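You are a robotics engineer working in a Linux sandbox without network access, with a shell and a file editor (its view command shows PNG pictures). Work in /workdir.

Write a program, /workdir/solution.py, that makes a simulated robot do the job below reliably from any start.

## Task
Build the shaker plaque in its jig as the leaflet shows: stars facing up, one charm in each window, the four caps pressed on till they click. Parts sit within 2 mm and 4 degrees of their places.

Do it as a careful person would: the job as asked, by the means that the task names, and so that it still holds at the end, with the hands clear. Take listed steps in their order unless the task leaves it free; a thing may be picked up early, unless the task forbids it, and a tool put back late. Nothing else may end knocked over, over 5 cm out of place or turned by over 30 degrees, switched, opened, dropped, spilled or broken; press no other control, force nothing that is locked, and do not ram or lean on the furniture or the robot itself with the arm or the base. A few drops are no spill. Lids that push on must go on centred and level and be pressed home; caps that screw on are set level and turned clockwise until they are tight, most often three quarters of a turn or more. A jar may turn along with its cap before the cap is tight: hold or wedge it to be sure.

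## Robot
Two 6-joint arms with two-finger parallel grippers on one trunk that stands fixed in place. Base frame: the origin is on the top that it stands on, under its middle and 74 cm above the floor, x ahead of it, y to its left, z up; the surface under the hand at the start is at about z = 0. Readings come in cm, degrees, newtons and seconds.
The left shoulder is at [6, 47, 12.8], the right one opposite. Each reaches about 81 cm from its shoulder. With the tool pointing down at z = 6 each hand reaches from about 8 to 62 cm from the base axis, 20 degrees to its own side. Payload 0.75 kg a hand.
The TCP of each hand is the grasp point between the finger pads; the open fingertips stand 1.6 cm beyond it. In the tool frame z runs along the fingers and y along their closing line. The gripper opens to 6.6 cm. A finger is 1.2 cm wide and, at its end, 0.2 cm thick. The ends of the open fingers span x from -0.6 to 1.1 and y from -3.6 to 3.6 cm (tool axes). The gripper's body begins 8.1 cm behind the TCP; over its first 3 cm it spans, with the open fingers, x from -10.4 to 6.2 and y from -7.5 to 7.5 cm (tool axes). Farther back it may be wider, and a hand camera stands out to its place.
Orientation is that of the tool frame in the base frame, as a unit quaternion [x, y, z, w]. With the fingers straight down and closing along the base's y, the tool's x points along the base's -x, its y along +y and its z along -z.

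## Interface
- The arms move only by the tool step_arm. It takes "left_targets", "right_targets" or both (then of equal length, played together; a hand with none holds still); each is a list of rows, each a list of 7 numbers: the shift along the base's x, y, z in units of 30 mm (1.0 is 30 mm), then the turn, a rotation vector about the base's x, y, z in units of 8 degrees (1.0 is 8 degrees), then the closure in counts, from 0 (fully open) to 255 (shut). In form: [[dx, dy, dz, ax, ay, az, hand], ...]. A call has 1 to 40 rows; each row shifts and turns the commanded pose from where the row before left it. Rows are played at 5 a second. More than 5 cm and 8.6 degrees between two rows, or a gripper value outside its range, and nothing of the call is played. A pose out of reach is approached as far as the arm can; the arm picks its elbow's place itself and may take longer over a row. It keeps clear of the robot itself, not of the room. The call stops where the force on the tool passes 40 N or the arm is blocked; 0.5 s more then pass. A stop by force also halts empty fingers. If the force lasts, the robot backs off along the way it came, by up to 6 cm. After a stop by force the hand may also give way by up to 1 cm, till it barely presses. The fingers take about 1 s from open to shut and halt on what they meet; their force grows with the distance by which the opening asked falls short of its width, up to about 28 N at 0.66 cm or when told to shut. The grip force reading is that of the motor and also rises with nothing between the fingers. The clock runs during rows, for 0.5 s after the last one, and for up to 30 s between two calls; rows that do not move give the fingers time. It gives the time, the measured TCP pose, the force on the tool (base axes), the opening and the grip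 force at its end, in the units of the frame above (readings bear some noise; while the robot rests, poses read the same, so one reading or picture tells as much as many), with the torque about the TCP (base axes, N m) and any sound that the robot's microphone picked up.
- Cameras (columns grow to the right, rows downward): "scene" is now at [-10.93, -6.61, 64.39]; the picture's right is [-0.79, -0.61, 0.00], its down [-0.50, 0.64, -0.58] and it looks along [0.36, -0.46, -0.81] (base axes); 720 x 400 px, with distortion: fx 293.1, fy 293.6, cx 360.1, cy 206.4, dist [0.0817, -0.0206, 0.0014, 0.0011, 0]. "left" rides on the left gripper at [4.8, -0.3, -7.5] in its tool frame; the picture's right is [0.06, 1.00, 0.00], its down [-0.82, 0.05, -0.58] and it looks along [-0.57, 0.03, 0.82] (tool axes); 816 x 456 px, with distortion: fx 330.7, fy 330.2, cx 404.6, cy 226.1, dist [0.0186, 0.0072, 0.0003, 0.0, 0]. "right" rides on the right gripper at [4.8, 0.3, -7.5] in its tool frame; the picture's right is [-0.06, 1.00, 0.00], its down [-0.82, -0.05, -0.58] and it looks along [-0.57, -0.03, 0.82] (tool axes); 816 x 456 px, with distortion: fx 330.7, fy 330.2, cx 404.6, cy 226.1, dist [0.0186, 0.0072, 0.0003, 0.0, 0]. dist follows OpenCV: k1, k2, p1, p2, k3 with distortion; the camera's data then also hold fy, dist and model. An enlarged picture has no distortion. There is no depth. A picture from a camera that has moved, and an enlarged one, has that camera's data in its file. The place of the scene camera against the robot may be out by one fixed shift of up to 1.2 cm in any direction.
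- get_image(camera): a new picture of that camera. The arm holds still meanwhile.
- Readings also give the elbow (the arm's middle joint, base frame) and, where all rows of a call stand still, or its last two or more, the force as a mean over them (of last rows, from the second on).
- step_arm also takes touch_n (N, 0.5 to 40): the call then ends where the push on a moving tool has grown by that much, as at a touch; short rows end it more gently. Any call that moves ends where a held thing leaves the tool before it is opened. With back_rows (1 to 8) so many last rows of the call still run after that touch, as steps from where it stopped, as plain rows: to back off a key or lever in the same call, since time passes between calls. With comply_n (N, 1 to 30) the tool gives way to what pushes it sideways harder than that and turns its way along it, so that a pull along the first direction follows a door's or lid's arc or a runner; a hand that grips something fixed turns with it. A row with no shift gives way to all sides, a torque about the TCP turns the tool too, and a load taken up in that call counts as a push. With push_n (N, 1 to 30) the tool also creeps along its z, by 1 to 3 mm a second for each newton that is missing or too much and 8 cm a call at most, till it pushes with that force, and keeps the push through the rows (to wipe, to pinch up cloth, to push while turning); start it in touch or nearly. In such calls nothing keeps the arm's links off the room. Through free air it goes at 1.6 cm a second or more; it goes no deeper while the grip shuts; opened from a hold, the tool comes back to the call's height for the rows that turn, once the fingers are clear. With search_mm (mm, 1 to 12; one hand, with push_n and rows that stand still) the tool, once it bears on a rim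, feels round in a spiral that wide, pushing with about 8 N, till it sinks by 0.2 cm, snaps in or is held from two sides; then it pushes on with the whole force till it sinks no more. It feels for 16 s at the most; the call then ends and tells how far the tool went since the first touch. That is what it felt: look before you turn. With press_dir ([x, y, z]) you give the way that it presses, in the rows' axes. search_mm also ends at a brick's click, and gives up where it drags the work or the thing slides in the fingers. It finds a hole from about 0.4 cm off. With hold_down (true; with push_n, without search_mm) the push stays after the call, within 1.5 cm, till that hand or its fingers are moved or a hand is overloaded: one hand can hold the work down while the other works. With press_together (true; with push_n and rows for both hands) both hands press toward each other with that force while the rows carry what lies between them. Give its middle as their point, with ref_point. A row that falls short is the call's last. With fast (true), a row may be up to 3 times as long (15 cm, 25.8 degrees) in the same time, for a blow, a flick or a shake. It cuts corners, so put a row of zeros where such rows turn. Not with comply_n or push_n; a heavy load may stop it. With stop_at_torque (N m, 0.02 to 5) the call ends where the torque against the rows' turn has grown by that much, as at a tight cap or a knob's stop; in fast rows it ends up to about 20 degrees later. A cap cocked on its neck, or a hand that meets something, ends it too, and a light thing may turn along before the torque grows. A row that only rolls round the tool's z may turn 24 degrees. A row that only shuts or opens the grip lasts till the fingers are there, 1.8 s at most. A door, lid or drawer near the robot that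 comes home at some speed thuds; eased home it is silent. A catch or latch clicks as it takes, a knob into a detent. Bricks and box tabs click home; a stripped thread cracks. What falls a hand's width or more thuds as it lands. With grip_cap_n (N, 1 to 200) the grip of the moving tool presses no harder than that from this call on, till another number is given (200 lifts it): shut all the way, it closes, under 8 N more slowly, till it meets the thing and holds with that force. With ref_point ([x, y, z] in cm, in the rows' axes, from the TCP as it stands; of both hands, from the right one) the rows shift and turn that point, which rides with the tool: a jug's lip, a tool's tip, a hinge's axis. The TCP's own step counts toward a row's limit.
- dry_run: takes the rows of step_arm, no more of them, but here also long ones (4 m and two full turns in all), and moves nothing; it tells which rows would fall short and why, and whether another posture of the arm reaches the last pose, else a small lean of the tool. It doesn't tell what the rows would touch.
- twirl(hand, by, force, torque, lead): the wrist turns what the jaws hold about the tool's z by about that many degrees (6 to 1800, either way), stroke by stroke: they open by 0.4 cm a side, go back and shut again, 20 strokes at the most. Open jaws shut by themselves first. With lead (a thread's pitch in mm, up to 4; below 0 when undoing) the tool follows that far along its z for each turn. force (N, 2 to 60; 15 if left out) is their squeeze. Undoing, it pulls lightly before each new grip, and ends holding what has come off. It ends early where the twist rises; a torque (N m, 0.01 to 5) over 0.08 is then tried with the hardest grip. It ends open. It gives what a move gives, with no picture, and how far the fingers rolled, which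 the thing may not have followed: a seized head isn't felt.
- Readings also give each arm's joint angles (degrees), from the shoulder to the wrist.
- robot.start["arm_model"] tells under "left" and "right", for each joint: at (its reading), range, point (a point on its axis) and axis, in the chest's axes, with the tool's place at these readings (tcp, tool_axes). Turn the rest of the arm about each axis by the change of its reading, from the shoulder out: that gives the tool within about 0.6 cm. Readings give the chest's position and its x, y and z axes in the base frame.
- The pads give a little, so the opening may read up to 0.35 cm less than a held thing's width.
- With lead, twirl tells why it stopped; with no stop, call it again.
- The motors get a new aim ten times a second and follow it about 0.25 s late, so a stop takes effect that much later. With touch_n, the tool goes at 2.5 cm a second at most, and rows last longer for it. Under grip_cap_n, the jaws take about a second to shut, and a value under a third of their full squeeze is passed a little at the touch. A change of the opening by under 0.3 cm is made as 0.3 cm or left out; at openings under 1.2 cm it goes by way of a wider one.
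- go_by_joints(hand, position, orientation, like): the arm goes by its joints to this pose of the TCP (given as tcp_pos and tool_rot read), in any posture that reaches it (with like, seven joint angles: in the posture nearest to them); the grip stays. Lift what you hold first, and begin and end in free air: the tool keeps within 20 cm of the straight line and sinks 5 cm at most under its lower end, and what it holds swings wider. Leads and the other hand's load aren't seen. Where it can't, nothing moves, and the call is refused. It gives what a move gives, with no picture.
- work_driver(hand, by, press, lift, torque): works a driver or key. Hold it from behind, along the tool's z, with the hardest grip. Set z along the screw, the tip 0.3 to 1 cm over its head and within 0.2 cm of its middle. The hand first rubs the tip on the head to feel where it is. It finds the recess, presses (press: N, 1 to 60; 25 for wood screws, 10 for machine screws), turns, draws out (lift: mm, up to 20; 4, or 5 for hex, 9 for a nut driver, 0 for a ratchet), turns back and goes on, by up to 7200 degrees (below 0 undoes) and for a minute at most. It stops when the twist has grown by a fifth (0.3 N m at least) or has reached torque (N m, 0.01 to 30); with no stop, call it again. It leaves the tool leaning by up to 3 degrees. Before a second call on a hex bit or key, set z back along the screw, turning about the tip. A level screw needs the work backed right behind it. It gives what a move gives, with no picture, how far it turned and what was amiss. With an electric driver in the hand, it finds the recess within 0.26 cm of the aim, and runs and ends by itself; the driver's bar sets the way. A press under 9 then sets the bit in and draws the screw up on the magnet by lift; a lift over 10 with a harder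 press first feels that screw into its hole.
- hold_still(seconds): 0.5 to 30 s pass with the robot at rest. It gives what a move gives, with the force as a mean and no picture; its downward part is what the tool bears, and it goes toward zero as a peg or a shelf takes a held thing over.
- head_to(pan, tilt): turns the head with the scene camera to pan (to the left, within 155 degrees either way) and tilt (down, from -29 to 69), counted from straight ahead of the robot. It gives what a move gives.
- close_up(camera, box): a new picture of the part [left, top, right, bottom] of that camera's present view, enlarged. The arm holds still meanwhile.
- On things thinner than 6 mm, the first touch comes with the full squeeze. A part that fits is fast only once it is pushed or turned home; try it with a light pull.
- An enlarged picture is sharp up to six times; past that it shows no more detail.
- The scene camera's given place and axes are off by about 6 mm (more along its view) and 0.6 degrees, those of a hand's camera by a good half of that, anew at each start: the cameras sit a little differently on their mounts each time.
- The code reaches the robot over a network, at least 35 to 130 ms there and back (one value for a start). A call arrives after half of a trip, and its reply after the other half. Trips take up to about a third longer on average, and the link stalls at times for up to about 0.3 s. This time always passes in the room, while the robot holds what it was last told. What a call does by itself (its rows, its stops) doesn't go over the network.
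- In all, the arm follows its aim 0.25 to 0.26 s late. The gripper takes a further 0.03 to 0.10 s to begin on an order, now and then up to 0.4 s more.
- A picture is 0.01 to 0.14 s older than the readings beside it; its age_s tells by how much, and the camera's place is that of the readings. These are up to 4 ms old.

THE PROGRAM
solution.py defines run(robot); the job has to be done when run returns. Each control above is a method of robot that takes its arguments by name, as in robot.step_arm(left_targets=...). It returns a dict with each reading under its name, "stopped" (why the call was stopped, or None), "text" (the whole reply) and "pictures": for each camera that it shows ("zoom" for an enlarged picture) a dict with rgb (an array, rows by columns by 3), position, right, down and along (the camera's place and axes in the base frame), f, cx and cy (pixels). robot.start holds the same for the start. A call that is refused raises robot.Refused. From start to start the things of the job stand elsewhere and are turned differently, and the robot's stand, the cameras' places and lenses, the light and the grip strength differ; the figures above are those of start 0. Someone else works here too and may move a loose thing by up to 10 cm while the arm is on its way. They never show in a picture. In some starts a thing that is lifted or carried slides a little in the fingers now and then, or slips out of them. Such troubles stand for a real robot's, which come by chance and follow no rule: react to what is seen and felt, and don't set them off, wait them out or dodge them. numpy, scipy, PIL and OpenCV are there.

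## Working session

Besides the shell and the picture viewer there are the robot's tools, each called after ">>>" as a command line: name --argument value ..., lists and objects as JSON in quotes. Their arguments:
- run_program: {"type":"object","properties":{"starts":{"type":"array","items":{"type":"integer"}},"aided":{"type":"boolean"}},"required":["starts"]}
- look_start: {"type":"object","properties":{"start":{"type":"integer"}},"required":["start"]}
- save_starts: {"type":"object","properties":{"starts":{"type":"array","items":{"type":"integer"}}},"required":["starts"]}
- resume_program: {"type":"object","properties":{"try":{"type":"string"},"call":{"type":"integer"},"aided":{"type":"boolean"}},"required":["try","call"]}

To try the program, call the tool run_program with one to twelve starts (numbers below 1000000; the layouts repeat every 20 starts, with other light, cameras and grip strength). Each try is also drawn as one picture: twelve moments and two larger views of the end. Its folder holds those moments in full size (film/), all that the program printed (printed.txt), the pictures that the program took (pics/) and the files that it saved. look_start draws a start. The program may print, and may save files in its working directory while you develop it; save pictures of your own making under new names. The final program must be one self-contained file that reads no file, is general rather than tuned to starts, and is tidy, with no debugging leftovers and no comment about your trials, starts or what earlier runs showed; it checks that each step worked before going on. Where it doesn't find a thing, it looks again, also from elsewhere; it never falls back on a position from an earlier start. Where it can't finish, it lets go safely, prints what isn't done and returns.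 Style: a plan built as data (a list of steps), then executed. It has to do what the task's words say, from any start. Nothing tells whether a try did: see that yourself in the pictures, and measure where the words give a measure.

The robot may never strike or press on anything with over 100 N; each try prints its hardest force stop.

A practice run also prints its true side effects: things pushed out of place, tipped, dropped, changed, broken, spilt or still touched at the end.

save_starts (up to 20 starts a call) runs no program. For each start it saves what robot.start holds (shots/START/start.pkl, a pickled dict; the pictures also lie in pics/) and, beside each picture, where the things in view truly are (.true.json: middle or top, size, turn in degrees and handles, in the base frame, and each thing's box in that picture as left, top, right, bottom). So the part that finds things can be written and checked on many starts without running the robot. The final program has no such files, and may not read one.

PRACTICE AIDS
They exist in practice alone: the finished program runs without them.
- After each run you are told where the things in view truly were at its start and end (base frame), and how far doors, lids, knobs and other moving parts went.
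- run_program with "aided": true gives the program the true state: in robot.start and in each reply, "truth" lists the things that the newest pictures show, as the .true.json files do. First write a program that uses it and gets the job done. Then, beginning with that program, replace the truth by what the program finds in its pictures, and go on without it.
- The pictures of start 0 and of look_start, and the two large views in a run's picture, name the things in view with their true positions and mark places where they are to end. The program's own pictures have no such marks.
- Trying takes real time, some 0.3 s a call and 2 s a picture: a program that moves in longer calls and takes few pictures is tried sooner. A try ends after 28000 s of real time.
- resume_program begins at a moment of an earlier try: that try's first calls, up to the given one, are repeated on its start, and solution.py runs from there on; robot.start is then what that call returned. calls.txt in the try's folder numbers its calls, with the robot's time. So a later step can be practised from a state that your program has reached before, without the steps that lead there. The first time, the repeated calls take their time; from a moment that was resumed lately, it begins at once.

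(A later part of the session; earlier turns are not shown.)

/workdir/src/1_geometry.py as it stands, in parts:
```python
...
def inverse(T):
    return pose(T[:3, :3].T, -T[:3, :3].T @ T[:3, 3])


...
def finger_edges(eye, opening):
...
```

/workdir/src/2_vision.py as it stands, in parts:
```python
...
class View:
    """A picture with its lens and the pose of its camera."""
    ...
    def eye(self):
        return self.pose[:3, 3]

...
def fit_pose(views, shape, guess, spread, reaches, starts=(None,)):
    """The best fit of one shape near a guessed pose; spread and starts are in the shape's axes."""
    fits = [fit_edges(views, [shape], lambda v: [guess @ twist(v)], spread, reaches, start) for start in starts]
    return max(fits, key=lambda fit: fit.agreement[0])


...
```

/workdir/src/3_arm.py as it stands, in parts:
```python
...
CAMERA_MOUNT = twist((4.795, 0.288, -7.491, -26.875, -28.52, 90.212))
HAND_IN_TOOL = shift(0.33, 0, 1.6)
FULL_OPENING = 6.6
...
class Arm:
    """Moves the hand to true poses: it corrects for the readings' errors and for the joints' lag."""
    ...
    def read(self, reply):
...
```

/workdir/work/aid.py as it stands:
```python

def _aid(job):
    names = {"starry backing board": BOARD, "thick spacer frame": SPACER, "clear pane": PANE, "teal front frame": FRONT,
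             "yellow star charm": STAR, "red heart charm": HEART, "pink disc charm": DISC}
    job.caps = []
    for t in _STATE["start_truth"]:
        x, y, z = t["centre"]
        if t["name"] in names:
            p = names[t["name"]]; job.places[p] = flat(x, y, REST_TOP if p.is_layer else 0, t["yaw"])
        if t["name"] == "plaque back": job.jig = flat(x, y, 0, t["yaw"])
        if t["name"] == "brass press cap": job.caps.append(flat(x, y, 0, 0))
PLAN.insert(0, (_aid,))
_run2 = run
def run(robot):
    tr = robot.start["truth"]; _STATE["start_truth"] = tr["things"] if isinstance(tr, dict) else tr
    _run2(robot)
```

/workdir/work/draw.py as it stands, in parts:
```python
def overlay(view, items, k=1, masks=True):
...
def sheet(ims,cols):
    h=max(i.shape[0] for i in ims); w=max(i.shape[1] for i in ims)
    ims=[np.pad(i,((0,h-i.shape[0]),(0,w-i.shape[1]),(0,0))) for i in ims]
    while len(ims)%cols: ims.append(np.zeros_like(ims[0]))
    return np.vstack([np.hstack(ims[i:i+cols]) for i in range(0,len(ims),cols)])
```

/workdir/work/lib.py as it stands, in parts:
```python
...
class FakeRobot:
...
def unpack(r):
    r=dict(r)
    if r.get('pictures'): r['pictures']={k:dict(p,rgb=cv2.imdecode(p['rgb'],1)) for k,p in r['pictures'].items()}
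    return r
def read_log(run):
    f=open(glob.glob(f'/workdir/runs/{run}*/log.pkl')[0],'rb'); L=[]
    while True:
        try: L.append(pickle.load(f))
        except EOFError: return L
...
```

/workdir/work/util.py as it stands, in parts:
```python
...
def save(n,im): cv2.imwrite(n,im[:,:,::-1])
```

```bash
cd /workdir && sed -n 1,420p src/4_job.py
```

```text
# ---------------------------------------------------------------- grips

@dataclass
class Grip:
    """A way to hold a part, in the part's axes."""
    width: float
    depth: float        # height of the fingertips over the part's underside
    yaw: float
    lean: float = 0.0
    centre: tuple = (0, 0)
    cost: float = 0.0

    @property
    def hand(self):
        return pointing_down((*self.centre, self.depth), self.yaw, self.lean)

    @property
    def opening(self):
        return min(self.width + 1.6, FULL_OPENING)


def tip_drop(lean):
    """How far the lower corner of a leaning fingertip lies under its middle."""
    return 0.5 * abs(np.sin(np.radians(lean)))


LEANS = (0, 10, 20, 30, 42, -10, -20, -42)
ROUND = range(0, 360, 15)
ACROSS = [Grip(5.0, 0.05, yaw) for yaw in (0, 180)]
GRIPS = {
    BOARD: ACROSS,
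    SPACER: [Grip(4.8, 0.4, yaw, lean) for yaw in (-90, 90) for lean in (0, -10, -20)],
    PANE: ACROSS,
    FRONT: ACROSS,
    STAR: [Grip(2.25, 0.55, yaw + flip, lean, 0.165 * heading(yaw + 90)[:2])
           for yaw in range(0, 360, 72) for flip in (0, 180) for lean in LEANS],
    HEART: [Grip(2.08, 0.55, yaw, lean) for yaw in (0, 180) for lean in LEANS]
           + [Grip(2.3, 0.55, yaw, lean, (0, 0.4), 60) for yaw in (-90, 90) for lean in LEANS],
    DISC: [Grip(2.3, 0.55, yaw, lean) for yaw in ROUND for lean in LEANS],
    CAP: [Grip(1.44, 0.15 + tip_drop(lean), yaw, lean) for yaw in ROUND for lean in LEANS],
}
GRIPPER_BODY = np.array([(x, side * y, z) for side in (-1, 1)
                         for x, y, z in ((0, 7.5, -9.7), (-10.4, 3, -9.7), (6.2, 3, -9.7), (0, 5.8, -5))])
FINGER_ROOM = np.array([(x, y, 0) for x in np.linspace(-1.1, 0.9, 6) for y in np.linspace(0.3, 2, 6)])


@dataclass
class Sighting:
    """A part as the hand camera saw it, with a chart of what else lies round it."""
    place: np.ndarray
    chart: Chart = None
    clutter: np.ndarray = None

    def crowding(self, hand, width):
        """The share of the room for the fingers that other things take up."""
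        if self.chart is None:
            return 0.0
        finger = FINGER_ROOM + (0, width / 2, 0)
        return self.chart.values(self.clutter, apply(hand, np.vstack([finger, finger * (1, -1, 1)]))).mean()


@dataclass
class Load:
    """A part in the fingers."""
    part: Part
    grip: Grip
    held: np.ndarray        # its pose in the hand's frame
    origin: np.ndarray      # where it was picked up


# ---------------------------------------------------------------- the job

TRAVEL_HEIGHT = 8.0
CARRY_HEIGHT = POST_TOP + 1.5
PARKED = {"right": pointing_down((29, -46, 29), 0), "left": pointing_down((30, 42, 24), 0)}
CALIBRATION_POSES = (   # where the fingertips are from the jig's middle; the hand's yaw and lean
    ((0, -7, 15), 90, 0), ((0, -6, 8), 90, 0), ((3, -6, 10), 130, 0), ((-3, -3, 10), 45, 0), ((0, 0, 9), 0, 0),
    ((-4, 0, 14), 0, 15), ((0, 7, 9), -70, 0),
)
LOOKOUTS = ((28, -30, 90), (24, -24, 0), (28, -45, 0), (22, -14, 90), (34, -12, 45), (16, -28, 90), (32, -40, -45))
OTHER_HEIGHTS = (0.0, 0.7, 1.5, 2.3, 3.2, 4.0, 4.7)
CHARMS = {STAR: -4, HEART: 0, DISC: 4}      # where each one's window is along the plaque
POST_PLAY = (-0.1, -0.05, 0, 0.05, 0.1)
ATTEMPTS = 5


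def level(T):
    return flat(*T[:3, 3], yaw_of(T))


def aligned(part, place, like):
    """The place, turned by one of the part's symmetries to come nearest to another pose."""
    turned = wrap(yaw_of(inverse(place) @ like))
    return place @ turn((0, 0, part.symmetry * round(turned / part.symmetry) if part.symmetry else turned))


def viewpoint(part, place, yaw):
    """A hand pose from which the camera sees the whole of a long part."""
    behind = -((apply(place, part.corners()) - place[:3, 3]) @ heading(yaw)).min()
    height = max(TRAVEL_HEIGHT, place[2, 3] + 6)
    return pointing_down(place[:3, 3] * (1, 1, 0) - max(behind - 3.8, 0) * heading(yaw) + height * UP, yaw)


class Job:
    def __init__(self, robot):
        self.robot = robot
        self.arm = Arm(robot, "right")
        self.room = None
        self.jig = self.back = None
        self.leads = {}         # for each part, the places at which it may lie
        self.load = None
        self.stack_top = BACK_TOP
        self.capped = []
        self.clicks_before = 0

    # -- getting ready

    def clear_view(self):
        left = Arm(self.robot, "left")
        if left.hand[1, 3] < 30:
            left.move(PARKED["left"], speed=15)
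        self.park()

    def park(self):
        self.arm.travel(PARKED["right"], 16, speed=16)

    def survey(self):
        views = head_views(self.robot)
        self.room = Room(views)
        self.jig = self.back = self.room.jig
        for part in GRIPS:
            self.leads[part] = self.spot(views, part, len(POSTS) if part is CAP else 1)

    def spot(self, views, part, count):
        """The places at which a part most likely shows in these views."""
        chart = table_chart(views, part)
        ignore = self.room.big_things(chart)
        if part is CAP:
            for place in self.capped:
                ignore |= chart.shadow(CAP, place, 0.8)
            for place in self.leads[STAR]:
                ignore |= chart.shadow(STAR, place, 0.3)
        found = chart.find(part, count=count, ignore=ignore)
        note("spot", part.name, [(round(s, 2), T[:2, 3].round(1).tolist(), round(yaw_of(T))) for s, T in found])
        return [place for score, place in found if score > (0.12 if part.is_layer else 0.3)]

    def fit_jig(self, views, guess, spread, reaches):
        """Fits the jig and the plaque's back, which has a little play in it."""
        def place(values):
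            jig = guess @ twist(values[:6])
            return [jig, jig @ flat(values[6], values[7], 0, values[8])]

        shapes = [lambda eye: jig_edges(eye, self.stack_top), lambda eye: post_edges(eye, self.stack_top)]
        return fit_edges(views, shapes, place, np.r_[spread, 0.05, 0.05, 0.3], reaches)

    def calibrate(self):
        arm = self.arm
        for offset, yaw, lean in CALIBRATION_POSES:
            arm.travel(pointing_down(self.jig[:3, 3] + offset, yaw, lean), TRAVEL_HEIGHT)
            view = arm.look(find_fingers=True)
            chart = Chart([view], self.jig[:2, 3] - 16, self.jig[:2, 3] + 16, JIG_TOP, 5)
            _, guess = chart.find(JIG, yaw_of(self.jig) + np.arange(-10, 11, 2))[0]
            fit = self.fit_jig([view], guess, (0.7, 0.7, 0.7, 3, 3, 3), (1.2, 0.8, 0.5, 0.3, 0.15, 0.1))
            note("calib", fit.agreement, gap(fit.poses[0], self.jig), fit.values[6:], arm.finger_match)
            if fit.agreement[0] > 0.5:
                arm.calibrate(view.joints, fit.poses[0], self.jig, np.linalg.inv(fit.information)[:6, :6])
        note("errors", arm.errors)
        if len(arm.sightings) < 5 or arm.finger_match < 0.5:
            raise Setback("the hand camera does not make out the jig and the fingers")

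    # -- looking at parts

    def measure(self, part, guess):
        """Looks for a part near a place from where the hand is. Returns a Sighting, or None."""
        arm = self.arm
        wide = arm.look()
        reach = part.radius + (4 if part.is_layer else 3)
        best = None
        for z, tilt in [(guess[2, 3], 0.3)] + [(z, 8) for z in OTHER_HEIGHTS]:
            chart = Chart([wide], guess[:2, 3] - reach, guess[:2, 3] + reach, z + part.height,
                          6 if part.is_layer else 16)
            score, seen = chart.find(part)[0]
            for start in [seen] * (score > 0.1) + [guess] * (best is None):
                spread = (0.3, 0.3, 0.05 * tilt + 0.15, tilt, tilt, 4)
                fit = fit_pose([wide], part.edges, start, spread, (0.5, 0.3, 0.15, 0.08))
                if best is None or fit.agreement[0] > best[0].agreement[0] + 0.03:
                    best = fit, start, spread, chart
            if best[0].agreement[0] > 0.75 or score < 0.05:
                break
        fit, start, spread, chart = best
        if not part.is_layer and fit.agreement[0] > 0.4:
            zoom = arm.zoom(wide, apply(fit.poses[0], part.corners() * 1.4))
            fit = fit_pose([zoom], part.edges, start, spread, (0.15, 0.08, 0.04), (fit.values,))
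        place = fit.poses[0]
        note("measure", part.name, score, fit.agreement, fit.values, place[:3, 3], yaw_of(place), tilt_of(place))
        if fit.agreement[0] < 0.6:
            return None
        clutter = chart.seen & ((chart.vividness > 0.15) | (chart.light > 0.3)) & ~chart.shadow(part, place, 0.3)
        return Sighting(aligned(part, level(place) if tilt_of(place) < 4 else place, guess), chart, clutter)

    def places_to_look(self, part):
        """Yields where a part may be: as last seen, as the head sees it now, as the hand sees it from above."""
        while self.leads[part]:
            yield self.leads[part].pop(0)
        self.park()
        self.leads[part] = self.spot(head_views(self.robot), part, 1 if part.is_layer else 3)
        while self.leads[part]:
            yield self.leads[part].pop(0)
        for x, y, yaw in LOOKOUTS:
            self.arm.travel(pointing_down((x, y, 18), yaw), TRAVEL_HEIGHT)
            yield from self.spot([self.arm.look()], part, 1)

    def find(self, part):
        """Goes over a loose part and measures it."""
        arm = self.arm
        for guess in self.places_to_look(part):
            grip = self.choose_grip(part, Sighting(guess))
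            if grip:
                hand = guess @ grip.hand
                arm.travel(viewpoint(part, guess, arm.yaw_at(hand)) if part.is_layer else hand @ shift(z=-7.5),
                           TRAVEL_HEIGHT)
                sighting = self.measure(part, guess)
                if sighting and all(distance(sighting.place, cap) > 1 for cap in self.capped):
                    return sighting
        raise Setback(f"the {part.name} is nowhere to be seen within reach")

    def look_at_posts(self, yaw):
        arm = self.arm
        arm.travel(viewpoint(JIG, self.jig, yaw), TRAVEL_HEIGHT)
        wide = arm.look()
        ends = [apply(self.jig, raised(rectangle(5, 9, x), 3)) for x in (-8, 8)]
        views = [wide] + [arm.zoom(wide, end) for end in ends]
        fit = self.fit_jig(views, self.jig, (0.1, 0.1, 0.1, 0.2, 0.2, 0.3), (0.3, 0.15, 0.08, 0.05))
        note("posts", fit.agreement, fit.values)
        if fit.agreement.min() > 0.4:
            self.back = fit.poses[1]

    def close_views(self, around):
        """A wide and an enlarged view, without the parts that the load hides."""
        wide = self.arm.look()
        views = [wide, self.arm.zoom(wide, around)]
        for view in views if self.load else ():
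            view.cover(apply(view.hand @ self.load.held, self.load.part.corners()), 0.05)
        return views

    def seated_pose(self, layer, views):
        """Where a layer on the posts is, as these views show it."""
        place = self.back @ shift(z=seat_height(layer))
        fit = fit_pose(views, layer.edges, place, (0.2, 0.2, 0.1, 0.15, 0.15, 0.4), (0.35, 0.22, 0.12, 0.06))
        note("seated", fit.agreement, fit.values)
        return fit.poses[0] if fit.agreement[0] > 0.5 else place

    def find_post(self, index):
        """The foot of a post, measured from over it."""
        views = self.close_views(apply(self.back @ shift(*POSTS[index]), raised(circle(0.8), POST_TOP - 0.3)))
        post = self.seated_pose(FRONT, views) @ shift(*POSTS[index], -seat_height(FRONT))
        fit = fit_pose(views[1:], lambda eye: post_edges(eye, self.stack_top, [(0, 0)]), post,
                       (0.1, 0.1, 0.01, 0.01, 0.01, 0.01), (0.06, 0.04, 0.03),
                       [(x, y, 0, 0, 0, 0) for x in POST_PLAY for y in POST_PLAY])
        note("post", fit.agreement, fit.values)
        return fit.poses[0] if fit.agreement[0] > 0.6 else post

    def in_hand(self):
        """Measures the part in the fingers. Returns how far it has moved since it was last measured."""
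        arm, load = self.arm, self.load
        part = load.part
        wide = arm.look()
        guess = wide.hand @ load.held
        if part.is_layer:
            spread = (0.3, 0.2, 0.15, 1.5, 2, 1.5)
            ends = [apply(guess, raised(rectangle(6, 6.5, x), 0)) for x in (-6, 6)]
            views = [wide] + [arm.zoom(wide, end) for end in ends if wide.shows(wide.pixels(end)).any()
                              and apply(inverse(wide.hand), end)[:, 0].mean() < 4]
        else:
            spread = (0.15, 0.15, 0.1, 1.5, 1.5, 0.01) if part is CAP else (0.15, 0.15, 0.08, 0.5, 0.5, 6)
            views = [arm.zoom(wide, apply(guess, part.corners() * 1.7))]
        fit = fit_pose(views, part.edges, guess, spread, (0.4, 0.25, 0.15, 0.08, 0.04))
        if fit.agreement[0] < 0.8:
            slid = [wide.hand @ twist((x, 0, z, 0, pitch, 0)) @ load.held
                    for x in (-0.5, 0, 0.5) for z in (0, 0.3) for pitch in (-24, -12, -5, 0, 5, 12, 24)]
            fits = [fit_pose(views, part.edges, T, 2 * np.array(spread), (0.5, 0.3, 0.15, 0.08, 0.04)) for T in slid]
            fit = max(fits + [fit], key=lambda fit: fit.agreement[0])
        held = inverse(wide.hand) @ fit.poses[0]
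        if not part.symmetry:
            held = aligned(part, held, load.held)
        moved = np.linalg.norm((apply(wide.hand @ held, part.corners()) - apply(guess, part.corners()))[:, :2], axis=1).max()
        note("in hand", part.name, fit.agreement, gap(wide.hand @ held, guess), moved, arm.opening)
        if fit.agreement[0] < 0.5:
            raise Setback(f"the {part.name} does not sit right in the fingers")
        load.held = held
        return moved

    # -- handling parts

    def choose_grip(self, part, sighting):
        """The grip that the arm can reach and that keeps best clear of other things, or None."""
        arm = self.arm
        liked = 45 if part.is_layer else arm.kinematics.bearing(sighting.place[:3, 3])

        def cost(grip):
            hand = sighting.place @ grip.hand
            crowding = 0 if part.is_layer else sighting.crowding(hand, grip.width)
            return (grip.cost + abs(wrap(arm.yaw_at(hand) - liked)) + 4 * tilt_of(hand @ FLIP)
                    + 40 * self.room.intrusion(apply(hand, GRIPPER_BODY)) + 600 * crowding)

        upright = [grip for grip in GRIPS[part] if tilt_of(sighting.place @ grip.hand @ FLIP) < 52]
        grip = next((grip for grip in sorted(upright, key=cost) if arm.may_go(sighting.place @ grip.hand)), None)
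        note("grip", grip, cost(grip) if grip else None)
        return grip

    def pick(self, part):
        arm = self.arm
        sighting = self.find(part)
        self.leads[part].insert(0, sighting.place)
        grip = self.choose_grip(part, sighting)
        if grip is None:
            raise Setback(f"the {part.name} is out of reach")
        arm.travel(sighting.place @ grip.hand @ shift(z=-2.5 if not part.is_layer else -3), arm.goal[2, 3])
        if not part.is_layer:
            sighting = self.measure(part, sighting.place)
            if sighting is None:
                self.leads[part].pop(0)
                raise Setback(f"the {part.name} is no longer where it was")
        place = sighting.place
        on_rests = grip in ACROSS and abs(place[2, 3] - REST_TOP) < 0.25
        hand = shift(z=-0.3 * on_rests) @ place @ grip.hand
        arm.set_opening(grip.opening)
        arm.settle(arm.over(hand, 0.9 if part is SPACER else 0.6), 0.1, 3 * part.is_layer)
        arm.sink_to(hand[2, 3])
        note("at grip", gap(arm.hand, hand))
        arm.set_opening(0, 6)
        note("shut", arm.opening, arm.squeeze, gap(arm.hand, hand))
        if abs(arm.opening + 0.1 - grip.width) > 0.35:
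            raise Setback(f"the fingers did not take hold of the {part.name}")
        held = inverse(arm.hand) @ place
        held[1, 3] = inverse(grip.hand)[1, 3]
        self.load = Load(part, grip, held, self.leads[part].pop(0))
        arm.rise(arm.goal[2, 3] + max(CARRY_HEIGHT - place[2, 3], 1.5), speed=6)

    def carry(self, place, height, yaw):
        """Brings the load over a place. Returns the place, turned so that the hand's yaw comes near this one."""
        arm, load = self.arm, self.load
        turns = np.arange(0, 360, load.part.symmetry or 15)
        places = sorted((place @ turn((0, 0, angle)) for angle in turns),
                        key=lambda T: abs(wrap(arm.yaw_at(T @ inverse(load.held)) - yaw)))
        place = next((T for T in places if arm.may_go(T @ inverse(load.held))), None)
        if place is None:
            raise Setback(f"the {load.part.name} cannot be placed from this grip")
        arm.travel(shift(z=height) @ place @ inverse(load.held), arm.goal[2, 3])
        self.in_hand()
        return place

    def line_up(self, place, clearance, tolerance):
        """Holds the load still over a place, and makes sure that it has not slid meanwhile."""
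        arm, load = self.arm, self.load
        span = 7 * load.part.is_layer
        for _ in range(4):
            if tilt_of(arm.hand @ load.held) > 20:
                break
            arm.settle(arm.over(place @ inverse(load.held), clearance), tolerance, span)
            if self.in_hand() < tolerance + 0.03:
                return
        raise Setback(f"the {load.part.name} does not hold steady in the fingers")

    def lower(self, z):
        """Sinks until the load's underside is at this height. Returns how far above it the load stays."""
        arm = self.arm
        return arm.sink_to(arm.hand[2, 3] + z - (arm.hand @ self.load.held)[2, 3])

    def release(self, gap_width, height):
        arm, load = self.arm, self.load
        self.load = None
        arm.set_opening(load.grip.width + gap_width, 5)
        arm.rise(height, speed=6)

    def recover(self):
        """Sets down what the fingers hold, and lifts the open hand clear."""
        arm, load = self.arm, self.load
        arm.play([arm.aim] * 3)
        if load and arm.opening > 0.5:
            arm.rise(CARRY_HEIGHT + 1.5, speed=4)
        if load and arm.opening > 0.5:
            place = load.origin if load.part.is_layer else self.room.spare_place()
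            place = aligned(load.part, level(place), arm.hand @ load.held)
            hand = shift(z=0.05) @ place @ inverse(load.held)
            arm.travel(shift(z=2) @ hand, CARRY_HEIGHT + 1.5)
            arm.settle(arm.over(hand, 0.5), 0.2)
            arm.sink_to(hand[2, 3])
            self.leads[load.part].insert(0, place)
        elif load:
            self.leads[load.part].insert(0, flat(*arm.hand[:2, 3], 0, 0))
        self.load = None
        arm.set_opening(min(arm.opening + 1.2, FULL_OPENING))
        arm.rise(TRAVEL_HEIGHT)
        arm.set_opening(FULL_OPENING)

    # -- the leaflet's steps

    def lay(self, layer):
        """Threads a layer onto the posts."""
        arm = self.arm
        yaw = 0 if layer is SPACER else 90
        seat = seat_height(layer)
        self.look_at_posts(yaw)
        self.pick(layer)
        entry = self.carry(self.back @ shift(z=POST_TOP - 0.1), 1.3, yaw)
        self.line_up(entry, 0.45, 0.06)
        short = self.lower(entry[2, 3] - 0.35)
        note("entered", short, gap(arm.hand @ self.load.held, entry), arm.force)
        if short > 0.3:
            raise Setback(f"the {layer.name} did not go over the posts")
        fingertips = inverse(self.load.held)[2, 3]
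        arm.move(shift(z=seat + max(0.05 - fingertips, 0.1) - POST_TOP + 0.1) @ entry @ inverse(self.load.held),
                 speed=2.5)
        self.in_hand()
        place = self.back @ shift(z=seat)
        miss = gap(aligned(layer, arm.hand @ self.load.held, place), place)
        note("down", miss, arm.force)
        if np.abs(miss[:2]).max() > 0.4 or miss[2] > 0.9 or np.abs(miss[3:]).max() > 3:
            raise Setback(f"the {layer.name} did not slide down the posts")
```

```bash
cd /workdir && sed -n 420,540p src/4_job.py; cat work/dev.py work/resume.py; cat work/lib.py; cat work/n.sh; cat work/sub.py; cat work/r3.py; nproc; ls runs
```

```text
            raise Setback(f"the {layer.name} did not slide down the posts")
        self.release(1.2, TRAVEL_HEIGHT)
        arm.set_opening(FULL_OPENING)
        arm.travel(viewpoint(layer, place, yaw), TRAVEL_HEIGHT)
        sighting = self.measure(layer, place)
        note("laid", gap(sighting.place, place) if sighting else None)
        self.stack_top = seat + layer.height

    def drop_in(self, charm):
        """Puts a charm into its window."""
        arm = self.arm
        spacer = self.back @ shift(z=seat_height(SPACER))
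        window = spacer @ shift(CHARMS[charm])
        self.pick(charm)
        place = self.carry(window, 3.6, arm.yaw_at(arm.goal))
        views = self.close_views(apply(window, raised(rectangle(7, 7), SPACER.height)))
        place = self.seated_pose(SPACER, views) @ inverse(spacer) @ place
        fingertips = inverse(self.load.held)[2, 3] - tip_drop(self.load.grip.lean)
        over = shift(z=SPACER.height - 0.05 - fingertips) @ place
        for tolerance in (0.07, 0.08, 0.1, 0.12, np.inf):
            self.line_up(over, 0.85, 0.05)
            self.lower(over[2, 3])
            note("at window", gap(arm.hand @ self.load.held, place), arm.force)
            if distance(arm.hand @ self.load.held, place) < tolerance:
                break
            arm.sink(-1.1)
        self.release(0.5, self.stack_top + 3)
        arm.set_opening(FULL_OPENING)
        sighting = self.measure(charm, place)
        note("placed", gap(sighting.place, place) if sighting else None, truth_near(place, "charm"))
        if sighting is None:
            raise Setback(f"the {charm.name} is not in its window")
        miss = gap(sighting.place, place)
        if np.abs(miss[:2]).max() > 0.7 or miss[2] > 0.35 or tilt_of(sighting.place) > 8:
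            self.leads[charm].insert(0, sighting.place)
            raise Setback(f"the {charm.name} does not lie flat in its window")

    def fit_cap(self, index):
        """Pushes a cap over a post."""
        arm = self.arm
        self.pick(CAP)
        for _ in range(3):
            tip = self.carry(self.back @ shift(*POSTS[index], POST_TOP), 3.2, arm.yaw_at(arm.goal))
            entry = aligned(CAP, self.find_post(index) @ shift(z=POST_TOP), tip)
            self.line_up(entry, 0.4, 0.035)
            short = self.lower(entry[2, 3] - 0.35)
            note("entered", short, gap(arm.hand @ self.load.held, entry), arm.force, truth_near(entry))
            if short < 0.2 and self.in_hand() < 0.15:
                break
            arm.sink(-1.2)
        else:
            raise Setback("the cap did not go over the post")
        self.clicks_before = arm.clicks
        arm.press((5, 10))
        self.release(1.2, self.stack_top + CAP.height + 1)
        self.capped.append(entry @ shift(z=self.stack_top - POST_TOP))

    def press_home(self, index):
        """Presses a cap with the shut fingers until it clicks."""
        arm = self.arm
        place = self.capped[index]
        if arm.clicks == self.clicks_before:
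            top = pointing_down(apply(place, (0, 0, CAP.height + 0.2)), arm.yaw_at(arm.goal))
            arm.travel(shift(z=1.5) @ top, TRAVEL_HEIGHT)
            arm.set_opening(0, 6)
            arm.settle(arm.over(top, 0.4), 0.12)
            arm.sink(0.45)
            arm.press((8, 14, 19, 23, 27, 31, 35))
        arm.rise(TRAVEL_HEIGHT)
        arm.set_opening(FULL_OPENING)
        note("cap", arm.clicks - self.clicks_before, truth_near(place))
        if arm.clicks == self.clicks_before:
            raise Setback("the cap did not click")

    # -- running the plan

    def attempt(self, step, arguments):
        """Carries out a step, starting it anew after a setback. Returns whether it is done."""
        for _ in range(ATTEMPTS):
            try:
                step(self, *arguments)
                return True
            except (Setback, self.robot.Refused) as trouble:
                print(f"Setback: {trouble}")
                note("SETBACK", trouble)
            for _ in range(3):
                try:
                    self.recover()
                    break
                except (Setback, self.robot.Refused) as trouble:
                    print(f"Setback while letting go: {trouble}")
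                    note("SETBACK in recover", trouble)
        return False


PLAN = [
    ("clear the view", Job.clear_view),
    ("survey the table", Job.survey),
    ("calibrate the arm", Job.calibrate),
    ("lay the starry board", Job.lay, BOARD),
    ("lay the spacer frame", Job.lay, SPACER),
    *[(f"put in the {charm.name}", Job.drop_in, charm) for charm in CHARMS],
    ("lay the clear pane", Job.lay, PANE),
    ("lay the front frame", Job.lay, FRONT),
    *[step for index in range(len(POSTS)) for step in ((f"fit cap {index + 1}", Job.fit_cap, index),
                                                       (f"press cap {index + 1} home", Job.press_home, index))],
]


def run(robot):
    job = Job(robot)
    for index, (_, step, *arguments) in enumerate(PLAN):
        if not job.attempt(step, arguments):
            print("Not done: " + "; ".join(name for name, *_ in PLAN[index:]) + ".")
            break
    else:
        print("The plaque is built.")
    job.attempt(Job.park, ())


# ================================================================ development trailer
import pickle as _pickle, os as _os, time as _time, traceback as _tb
np.set_printoptions(precision=2, suppress=True, linewidth=200)
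_LOG, _NOTES, _STATE = [], open("notes.txt", "w"), {"pic": 0, "t": 0}
def note(*a):
    print(len(_LOG), f"{_STATE['t']:.0f}s", *[f"{x:.2f}" if isinstance(x, float) else x for x in a], file=_NOTES, flush=True)
def truth_near(T, name="cap"):
    tr = _STATE.get("truth") or []
    tr = tr["things"] if isinstance(tr, dict) else tr
    c = [t for t in tr if name in t["name"]]
    if not c: return None
    t = min(c, key=lambda t: np.hypot(*(np.array(t["centre"][:2]) - T[:2, 3])))
    return np.array(t["centre"]), {k: v for k, v in t.items() if "tilt" in k}
def _pack(r):
    r = dict(r)
    if r.get("pictures"):
        r["pictures"] = {k: dict(p, rgb=cv2.imencode(".png", np.asarray(p["rgb"]), [cv2.IMWRITE_PNG_COMPRESSION, 1])[1]) for k, p in r["pictures"].items()}
    return r
class _Spy:
    def __init__(s, robot):
        s._r, s.start, s.Refused = robot, robot.start, robot.Refused
        s._f = open("log.pkl", "wb"); _pickle.dump(("start", {}, _pack(robot.start)), s._f)
    def __getattr__(s, name):
        def call(**k):
            r = getattr(s._r, name)(**k)
            _LOG.append(name); _pickle.dump((name, k, _pack(r)), s._f); s._f.flush()
            _STATE["t"] = r.get("time_s", _STATE["t"])
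            if r.get("truth"): _STATE["truth"] = r["truth"]
            if r.get("stopped"): note("STOPPED", r["stopped"])
            if r.get("heard"): note("SOUND", r["heard"])
            if name == "step_arm" and ("reach" in r["text"][:400] or "short" in r["text"][:400]): note("TEXT", r["text"][:200])
            return r
        return call
_PARTS = {p.name: p for p in (JIG, BOARD, SPACER, PANE, FRONT, STAR, HEART, DISC, CAP)}
class _P(_pickle.Pickler):
    def persistent_id(s, o):
        if isinstance(o, Part): return "part:" + o.name
        if isinstance(o, _Spy): return "robot"
        if isinstance(o, type) and o.__module__ == Job.__module__: return "class:" + o.__name__
def _dump(o):
    if isinstance(o, Part): return ("part", o.name)
    if isinstance(o, _Spy): return ("robot",)
    if type(o).__module__ == Job.__module__: return ("obj", type(o).__name__, _dump(vars(o)))
    if isinstance(o, dict): return ("dict", [(_dump(k), _dump(v)) for k, v in o.items() if not (isinstance(k, str) and k == "pictures")])
    if isinstance(o, (list, tuple, set)): return ("seq", type(o), [_dump(v) for v in o])
    return ("raw", o)
def _load(d, robot):
    if d[0] == "part": return _PARTS[d[1]]
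    if d[0] == "robot": return robot
    if d[0] == "obj":
        o = object.__new__(globals()[d[1]]); vars(o).update(_load(d[2], robot)); return o
    if d[0] == "dict": return {_load(k, robot): _load(v, robot) for k, v in d[1]}
    if d[0] == "seq": return d[1](_load(v, robot) for v in d[2])
    return d[1]
def _wrap(k, step):
    def wrapped(job, *a):
        if not _os.path.exists(f"state{k}.pkl"): _pickle.dump(_dump(job), open(f"state{k}.pkl", "wb"))
        note("=====", k, step.__name__, *[getattr(x, "name", x) for x in a], "t", _STATE["t"])
        return step(job, *a)
    wrapped.__name__, wrapped.__doc__ = step.__name__, step.__doc__
    return wrapped
PLAN[:] = [(name, _wrap(k, step), *a) for k, (name, step, *a) in enumerate(PLAN)]
_run = run
def run(robot):
    try:
        _run(_Spy(robot))
    except Exception:
        note(_tb.format_exc()); raise

_RUN, _STEP, _END = open("/workdir/work/resume.txt").read().split()
PLAN[:] = PLAN[int(_STEP):int(_END)]
def Job(robot, _J=Job):
    globals()["Job"] = _J
    return _load(_pickle.load(open(f"/workdir/runs/{_RUN}/state{_STEP}.pkl", "rb")), robot)
"""Loads the src files into one namespace, with overlay helpers."""
import sys, glob, json, pickle, os
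sys.path.insert(0,'/workdir/work')
_src=''.join(open(f).read()+'\n' for f in sorted(glob.glob('/workdir/src/[0-9]_*.py')))
exec(compile(_src,'sol','exec'))
exec(open('/workdir/work/draw.py').read())
from util import load, save
class FakeRobot:
    def __init__(s,start): s.start=start
def start_of(n): return pickle.load(open(f'/workdir/shots/{n%20}/start.pkl','rb'))
np.set_printoptions(precision=2,suppress=True,linewidth=200)
def note(*a):
    if VERBOSE[0]: print(CUR[0],*[f"{x:.2f}" if isinstance(x,float) else x for x in a])
def truth_near(*a): return None
VERBOSE=[True]; CUR=[0]
def unpack(r):
    r=dict(r)
    if r.get('pictures'): r['pictures']={k:dict(p,rgb=cv2.imdecode(p['rgb'],1)) for k,p in r['pictures'].items()}
    return r
def read_log(run):
    f=open(glob.glob(f'/workdir/runs/{run}*/log.pkl')[0],'rb'); L=[]
    while True:
        try: L.append(pickle.load(f))
        except EOFError: return L
class End(BaseException): pass
class Replay:
    """Gives back the recorded replies; skips or repeats moves so as to stay in step with the pictures."""
    class Refused(Exception): pass
    def __init__(s,run,stop=10**9): s.L=read_log(run); s.start=unpack(s.L[0][2]); s.i=0; s.stop=stop; s.last=s.start
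    def __getattr__(s,name):
        def call(**k):
            pic=name in('get_image','close_up')
            j=s.i+1
            if pic:
                while j<len(s.L) and s.L[j][0]!=name: j+=1
            elif j<len(s.L) and s.L[j][0] in('get_image','close_up'): return s.last
            if j>=len(s.L) or j>s.stop: raise End
            s.i=CUR[0]=j; r=unpack(s.L[j][2])
            if not pic: s.last=r
            return r
        return call
FITS=[]
_fe=fit_edges
def fit_edges(views,shapes,place,spread,reaches,start=None):
    f=_fe(views,shapes,place,spread,reaches,start)
    if KEEP[0](CUR[0]):
        frozen=[[ (lambda e,E=sh(apply(inverse(T),v.eye)):E) for sh,T in zip(shapes,f.poses)] for v in views]
        FITS.append((CUR[0],views,frozen,f))
    return f
KEEP=[lambda i:False]
def show(name='a.png',cols=2,last=True,k=1):
    F=FITS
    if last: F=list({(f[0],len(f[2][0]),len(f[2][0][0](0))//60):f for f in FITS}.values())
    ims=[]
    for i,views,fr,f in F:
        for v,sh in zip(views,fr):
            im=overlay(v,list(zip(sh,f.poses)),k); cv2.putText(im,f'{i} {f.agreement}',(5,20),0,0.7,(255,255,0),2); ims.append(im)
    save('/workdir/work/'+name,sheet(ims,cols)); print(len(ims),'views')
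def replay(run_,stop=10**9,keep=None,aid=False):
    if keep: KEEP[0]=lambda i:i in keep
    r=Replay(run_,stop)
    if aid and '_aid' not in globals():
        globals()['_STATE']={}; exec(open('/workdir/work/aid.py').read(),globals())
    try: run(r)
    except End: pass
    return r
#!/bin/bash
# n.sh RUN FROMCALL TOCALL : notes without the settle tries
awk -v a=$2 -v b=$3 '$1>=a && $1<=b' /workdir/runs/$1/notes.txt | grep -v "^[0-9]* [0-9]*s    try" | sed "s/np.float64//g; s/array//g; s/Grip(width=[0-9.]*, depth=[0-9.()]*, /(/; s/centre=.*cost=[0-9.]*//; s/; the commanded pose.*//; s/  */ /g" | cut -c1-${4:-150}
def sub(path, pairs):
    s=open(path).read()
    for a,b in pairs:
        if isinstance(a,tuple):
            i=s.index(a[0]); j=s.index(a[1],i); s=s[:i]+b+s[j:]
        else:
            assert a in s,a; s=s.replace(a,b)
    open(path,'w').write(s)
from lib import *
import lib
VERBOSE[0]=False
def getjob(run,k):
    ns=dict(vars(lib)); src=open('/workdir/work/dev.py').read()
    a=src.index('def _load'); b=src.index('def _wrap'); ns['_PARTS']={p.name:p for p in (JIG,)+tuple(GRIPS)}
    exec(src[a:b],ns); return ns['_load'](pickle.load(open(f'/workdir/runs/{run}/state{k}.pkl','rb')),None)
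if __name__=='__main__':
  for run in ('015_start101','015_start102','015_start117'):
    L=read_log(run); job=getjob(run,10); arm=job.arm
    N=[l.split() for l in open(f'/workdir/runs/{run}/notes.txt')]
    idx=None
    for l in N:
        if len(l)>4 and l[2]=='=====': idx=int(l[5]) if l[4]=='fit_cap' else None; seen=[]
        if idx is None or len(l)<4: continue
        if l[2]=='refine' or (l[2:4]==['in','hand'] and len(seen)==1):
            i=int(l[0]); j=i
            while L[j][0]!='step_arm': j-=1
            arm.read(L[j][2])
            V=[arm.view(unpack(L[m][2])['pictures'][c]) for m,c in ((i-1,'right'),(i,'zoom'))]
            for v in V: v.cover(apply(v.hand@inverse(GRIPS[CAP][0].hand),CAP.corners()),0.15)
            G=job.back@shift(z=3.6)
            f=fit_pose(V,FRONT.edges,G,(0.2,0.2,0.1,0.2,0.2,0.4),(0.4,0.25,0.12,0.06))
            seen.append((apply(f.poses[0],(*POSTS[idx],1.1)),f.agreement[0]))
            if len(seen)==2: print(run[-3:],i,idx,round(arm.yaw_at(arm.hand)),seen[0][0],seen[1][0]-seen[0][0],round(seen[0][1],2),round(seen[1][1],2))
2
002_start0
003_start0
004_start0
004_start2
004_start8
005_start0
006_start0
006_start2
007_start17
007_start2
008_start0
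009_start0
010_start0
011_start0
012_start0
012_start3
013_start0
014_start0
015_start101
015_start102
015_start117
016_start101
016_start104
016_start106
016_start108
016_start111
016_start117
```

```bash
cd /workdir && cat work/draw.py; cat work/util.py; work/n.sh 016_start106 0 60; for r in 101 104 108 111 117; do grep calib runs/016_start$r/notes.txt | grep -v ===== | tail -1 | awk '{print $NF}'; done
```

```text
def overlay(view, items, k=1, masks=True):
    im=np.clip(view.image,0,255).astype(np.uint8).copy()
    if masks:
        cs,_=cv2.findContours((1-view.clear).astype(np.uint8),cv2.RETR_LIST,cv2.CHAIN_APPROX_NONE)
        cv2.drawContours(im,cs,-1,(0,120,255),1)
    if k!=1: im=cv2.resize(im,None,fx=k,fy=k,interpolation=cv2.INTER_CUBIC)
    cols=[(255,0,0),(0,200,0),(255,0,255),(0,0,255),(255,128,0)]
    for i,(shape,T) in enumerate(items):
        e=shape(apply(inverse(T),view.eye)); px=(view.pixels(apply(T,e[:,:3]))+0.5)*k-0.5
        for p in px:
            if np.abs(p).max()<5000: cv2.circle(im,(int(p[0]*16),int(p[1]*16)),12,cols[i%5],-1,cv2.LINE_AA,4)
    return im
def sheet(ims,cols):
    h=max(i.shape[0] for i in ims); w=max(i.shape[1] for i in ims)
    ims=[np.pad(i,((0,h-i.shape[0]),(0,w-i.shape[1]),(0,0))) for i in ims]
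    while len(ims)%cols: ims.append(np.zeros_like(ims[0]))
    return np.vstack([np.hstack(ims[i:i+cols]) for i in range(0,len(ims),cols)])
import numpy as np, cv2, json, pickle
from scipy.spatial.transform import Rotation as Rot
def load(path):
    d=json.load(open(path+'.json'))
    for k in ('position','right','down','along','dist'):
        if k in d: d[k]=np.array(d[k],float)
    d['rgb']=cv2.imread(path+'.png')[:,:,::-1].copy()
    return d
def proj(p,X):
    d=np.asarray(X,float)-p['position']
    x=d@p['right'];y=d@p['down'];z=d@p['along']
    x=x/z;y=y/z
    if 'dist' in p:
        k1,k2,p1,p2,k3=p['dist']; r2=x*x+y*y; g=1+k1*r2+k2*r2*r2+k3*r2**3
        x,y=x*g+2*p1*x*y+p2*(r2+2*x*x), y*g+p1*(r2+2*y*y)+2*p2*x*y
    return np.stack([p['cx']+p['f']*x,p['cy']+p.get('fy',p['f'])*y],-1)
def rect(p,c,yaw,z,L,W,s):
    u,v=np.meshgrid(np.arange(-L/2,L/2,1/s),np.arange(-W/2,W/2,1/s))
    a=np.radians(yaw); v=-v
    X=np.stack([c[0]+u*np.cos(a)-v*np.sin(a),c[1]+u*np.sin(a)+v*np.cos(a),u*0+z],-1)
    m=proj(p,X).astype(np.float32)
    return cv2.remap(p['rgb'],m[...,0],m[...,1],cv2.INTER_CUBIC)
def grid(im,s):
    im=im.copy();h,w=im.shape[:2]
    for i in range(-30,31):
        x=int(w/2+i*s); y=int(h/2+i*s)
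        cv2.line(im,(x,0),(x,12 if i else 25),(255,0,0),1); cv2.line(im,(0,y),(12 if i else 25,y),(255,0,0),1)
    return im
def save(n,im): cv2.imwrite(n,im[:,:,::-1])
0 0s ===== 0 clear_view t 0
1 2s ===== 1 survey t 2.10
7 3s spot starry board [(0.81, [39.0, -24.8], 87)]
7 3s spot spacer frame [(0.45, [21.2, -45.0], 90)]
7 3s spot clear pane [(0.33, [30.8, -47.0], 93)]
7 3s spot teal front frame [(0.69, [40.5, -44.5], 84)]
7 3s spot star charm [(0.84, [31.5, -6.4], 8)]
7 3s spot heart charm [(0.82, [9.9, -5.8], -96)]
7 3s spot disc charm [(0.87, [6.9, -20.4], 0)]
7 3s spot cap [(0.85, [37.8, -12.0], 0), (0.83, [15.6, -24.4], 0), (0.77, [24.8, -2.5], 0), (0.67, [16.4, 10.6], 0)]
7 3s ===== 2 calibrate t 3.20
9 12s calib [0.99 0.98] [ 0.09 -0.62 0.58 -1.02 -1.27 0.47] [ 0. 0.01 -0.01] 0.39
11 14s calib [0.98 0.95] [-0.12 -0.11 -0.01 0.18 0.06 -0.09] [-0. 0. -0.01] 0.45
13 18s calib [0.94 0.94] [ 0.28 0.38 0.02 0.26 -0.21 -0.02] [ 0.01 0.02 -0.02] 0.45
15 22s calib [0.98 0.97] [ 0.11 0.07 -0.02 0.11 -0.19 0.05] [-0.01 -0.02 -0.02] 0.45
17 26s calib [0.96 0.88] [ 0.04 0.02 -0.02 -0.41 -0.32 -0.1 ] [ 0.01 -0.02 0.05] 0.45
19 28s calib [0.98 0.96] [-0.13 0.01 -0.02 -0.41 -0.13 -0.02] [-0. -0.02 0. ] 0.45
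21 33s calib [0.85 0.74] [ 0.08 -0.24 -0.04 0.42 -0.62 0.17] [-0.03 -0.02 -0.09] 0.45
21 33s errors [ 0.43 -0.22 -0.38 -0.15 0.54 -0.09 -0.6 -0.32 -0.35 0.55 0.73 -0.06 0.21 0.3 0.71 -0.55 0.48 0.08]
21 33s SETBACK the hand camera does not make out the jig and the fingers
24 37s ===== 2 calibrate t 37.10
26 44s calib [0.98 0.99] [ 0.02 -0.03 -0.01 -0.06 0.14 -0.09] [ 0. -0.01 -0.06] 0.45
28 47s calib [0.97 0.97] [-0.01 -0.01 -0.01 0.06 0.07 0. ] [-0. 0.01 -0.04] 0.45
30 50s calib [0.97 0.95] [ 0.01 0.02 -0.03 -0.01 0.14 -0.05] [ 0.01 0.02 -0.01] 0.45
32 55s calib [0.95 0.97] [0. 0. 0. 0.09 0.1 0. ] [-0.01 -0.02 -0.01] 0.45
34 58s calib [0.97 0.89] [-0.02 0.05 -0. -0.29 -0.18 -0.05] [ 0.01 -0.02 0. ] 0.45
36 60s calib [0.94 0.96] [-0.01 0.04 0.01 -0.26 -0.08 -0.11] [ 0.01 -0.02 0.03] 0.45
38 65s calib [0.81 0.77] [ 0.04 -0.23 -0.04 0.41 -0.42 0.19] [-0.03 -0.02 -0.08] 0.45
38 65s errors [ 0.44 -0.24 -0.32 -0.37 0.71 -0.09 -0.6 -0.59 -0.42 0.61 0.82 -0.08 0.23 0.26 0.78 -0.57 0.43 0.04]
38 65s SETBACK the hand camera does not make out the jig and the fingers
41 70s ===== 2 calibrate t 69.60
43 77s calib [0.98 0.99] [ 0.02 -0.02 0.03 -0.08 0.02 -0.09] [ 0. -0. -0.05] 0.45
45 79s calib [0.99 0.97] [ 0. 0. 0.01 0.04 0.04 -0.03] [-0.01 0.01 -0.02] 0.45
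47 83s calib [0.96 0.96] [-0.01 0.03 -0.02 -0.01 0.12 -0.04] [ 0.01 0.02 -0.03] 0.45
49 88s calib [0.99 0.97] [ 0.04 -0. -0. 0.05 0.12 -0.02] [-0.01 -0.02 -0.01] 0.45
51 91s calib [0.96 0.88] [-0.02 0.03 -0.01 -0.41 -0.15 -0.09] [ 0.01 -0.02 0.02] 0.45
53 94s calib [0.96 0.96] [-0.01 0.02 -0. -0.22 0.03 -0.12] [-0. -0.02 -0.01] 0.45
55 98s calib [0.77 0.81] [ 0.04 -0.14 -0.07 -0.37 -0.2 -0.03] [-0.02 -0.03 0.01] 0.45
55 98s errors [ 0.44 -0.27 -0.29 -0.37 0.71 -0.09 -0.59 -0.67 -0.45 0.65 0.86 -0.11 0.23 0.23 0.86 -0.5 0.43 0.04]
55 98s SETBACK the hand camera does not make out the jig and the fingers
58 103s ===== 2 calibrate t 103.00
60 110s calib [1. 1.] [ 0.03 -0.02 0.03 -0.1 -0.05 -0.04] [ 0. -0. -0.04] 0.45
1.00
1.00
1.00
1.00
1.00
```

```bash
cd /workdir/work && cat > f1.py <<'E'
from lib import *
import lib
L=read_log('016_start106')
arm=Arm(FakeRobot(unpack(L[0][2])),'right')
ims=[]
for i in (9,11):
    arm.read(L[i-1][2])
    pic=unpack(L[i][2])['pictures']['right']
    view=View(pic,np.eye(4))
    G=inverse(CAMERA_MOUNT)@HAND_IN_TOOL
    sh=lambda eye: finger_edges(eye,FULL_OPENING)
    fit=fit_pose([view],sh,G,[0.2]*3+[0.3]*3,(0.6,0.4,0.2,0.1,0.06))
    print(arm.opening,fit.agreement,fit.values)
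    ims.append(overlay(view,[(sh,G),(sh,fit.poses[0])]))
save('a.png',sheet(ims,1))
E
python f1.py
```

```text
6.59 [0.39] [ 0.22  0.09  0.06  0.1  -0.05 -0.03]
6.59 [0.45] [ 0.31  0.04  0.04  0.1  -0.05 -0.03]
```

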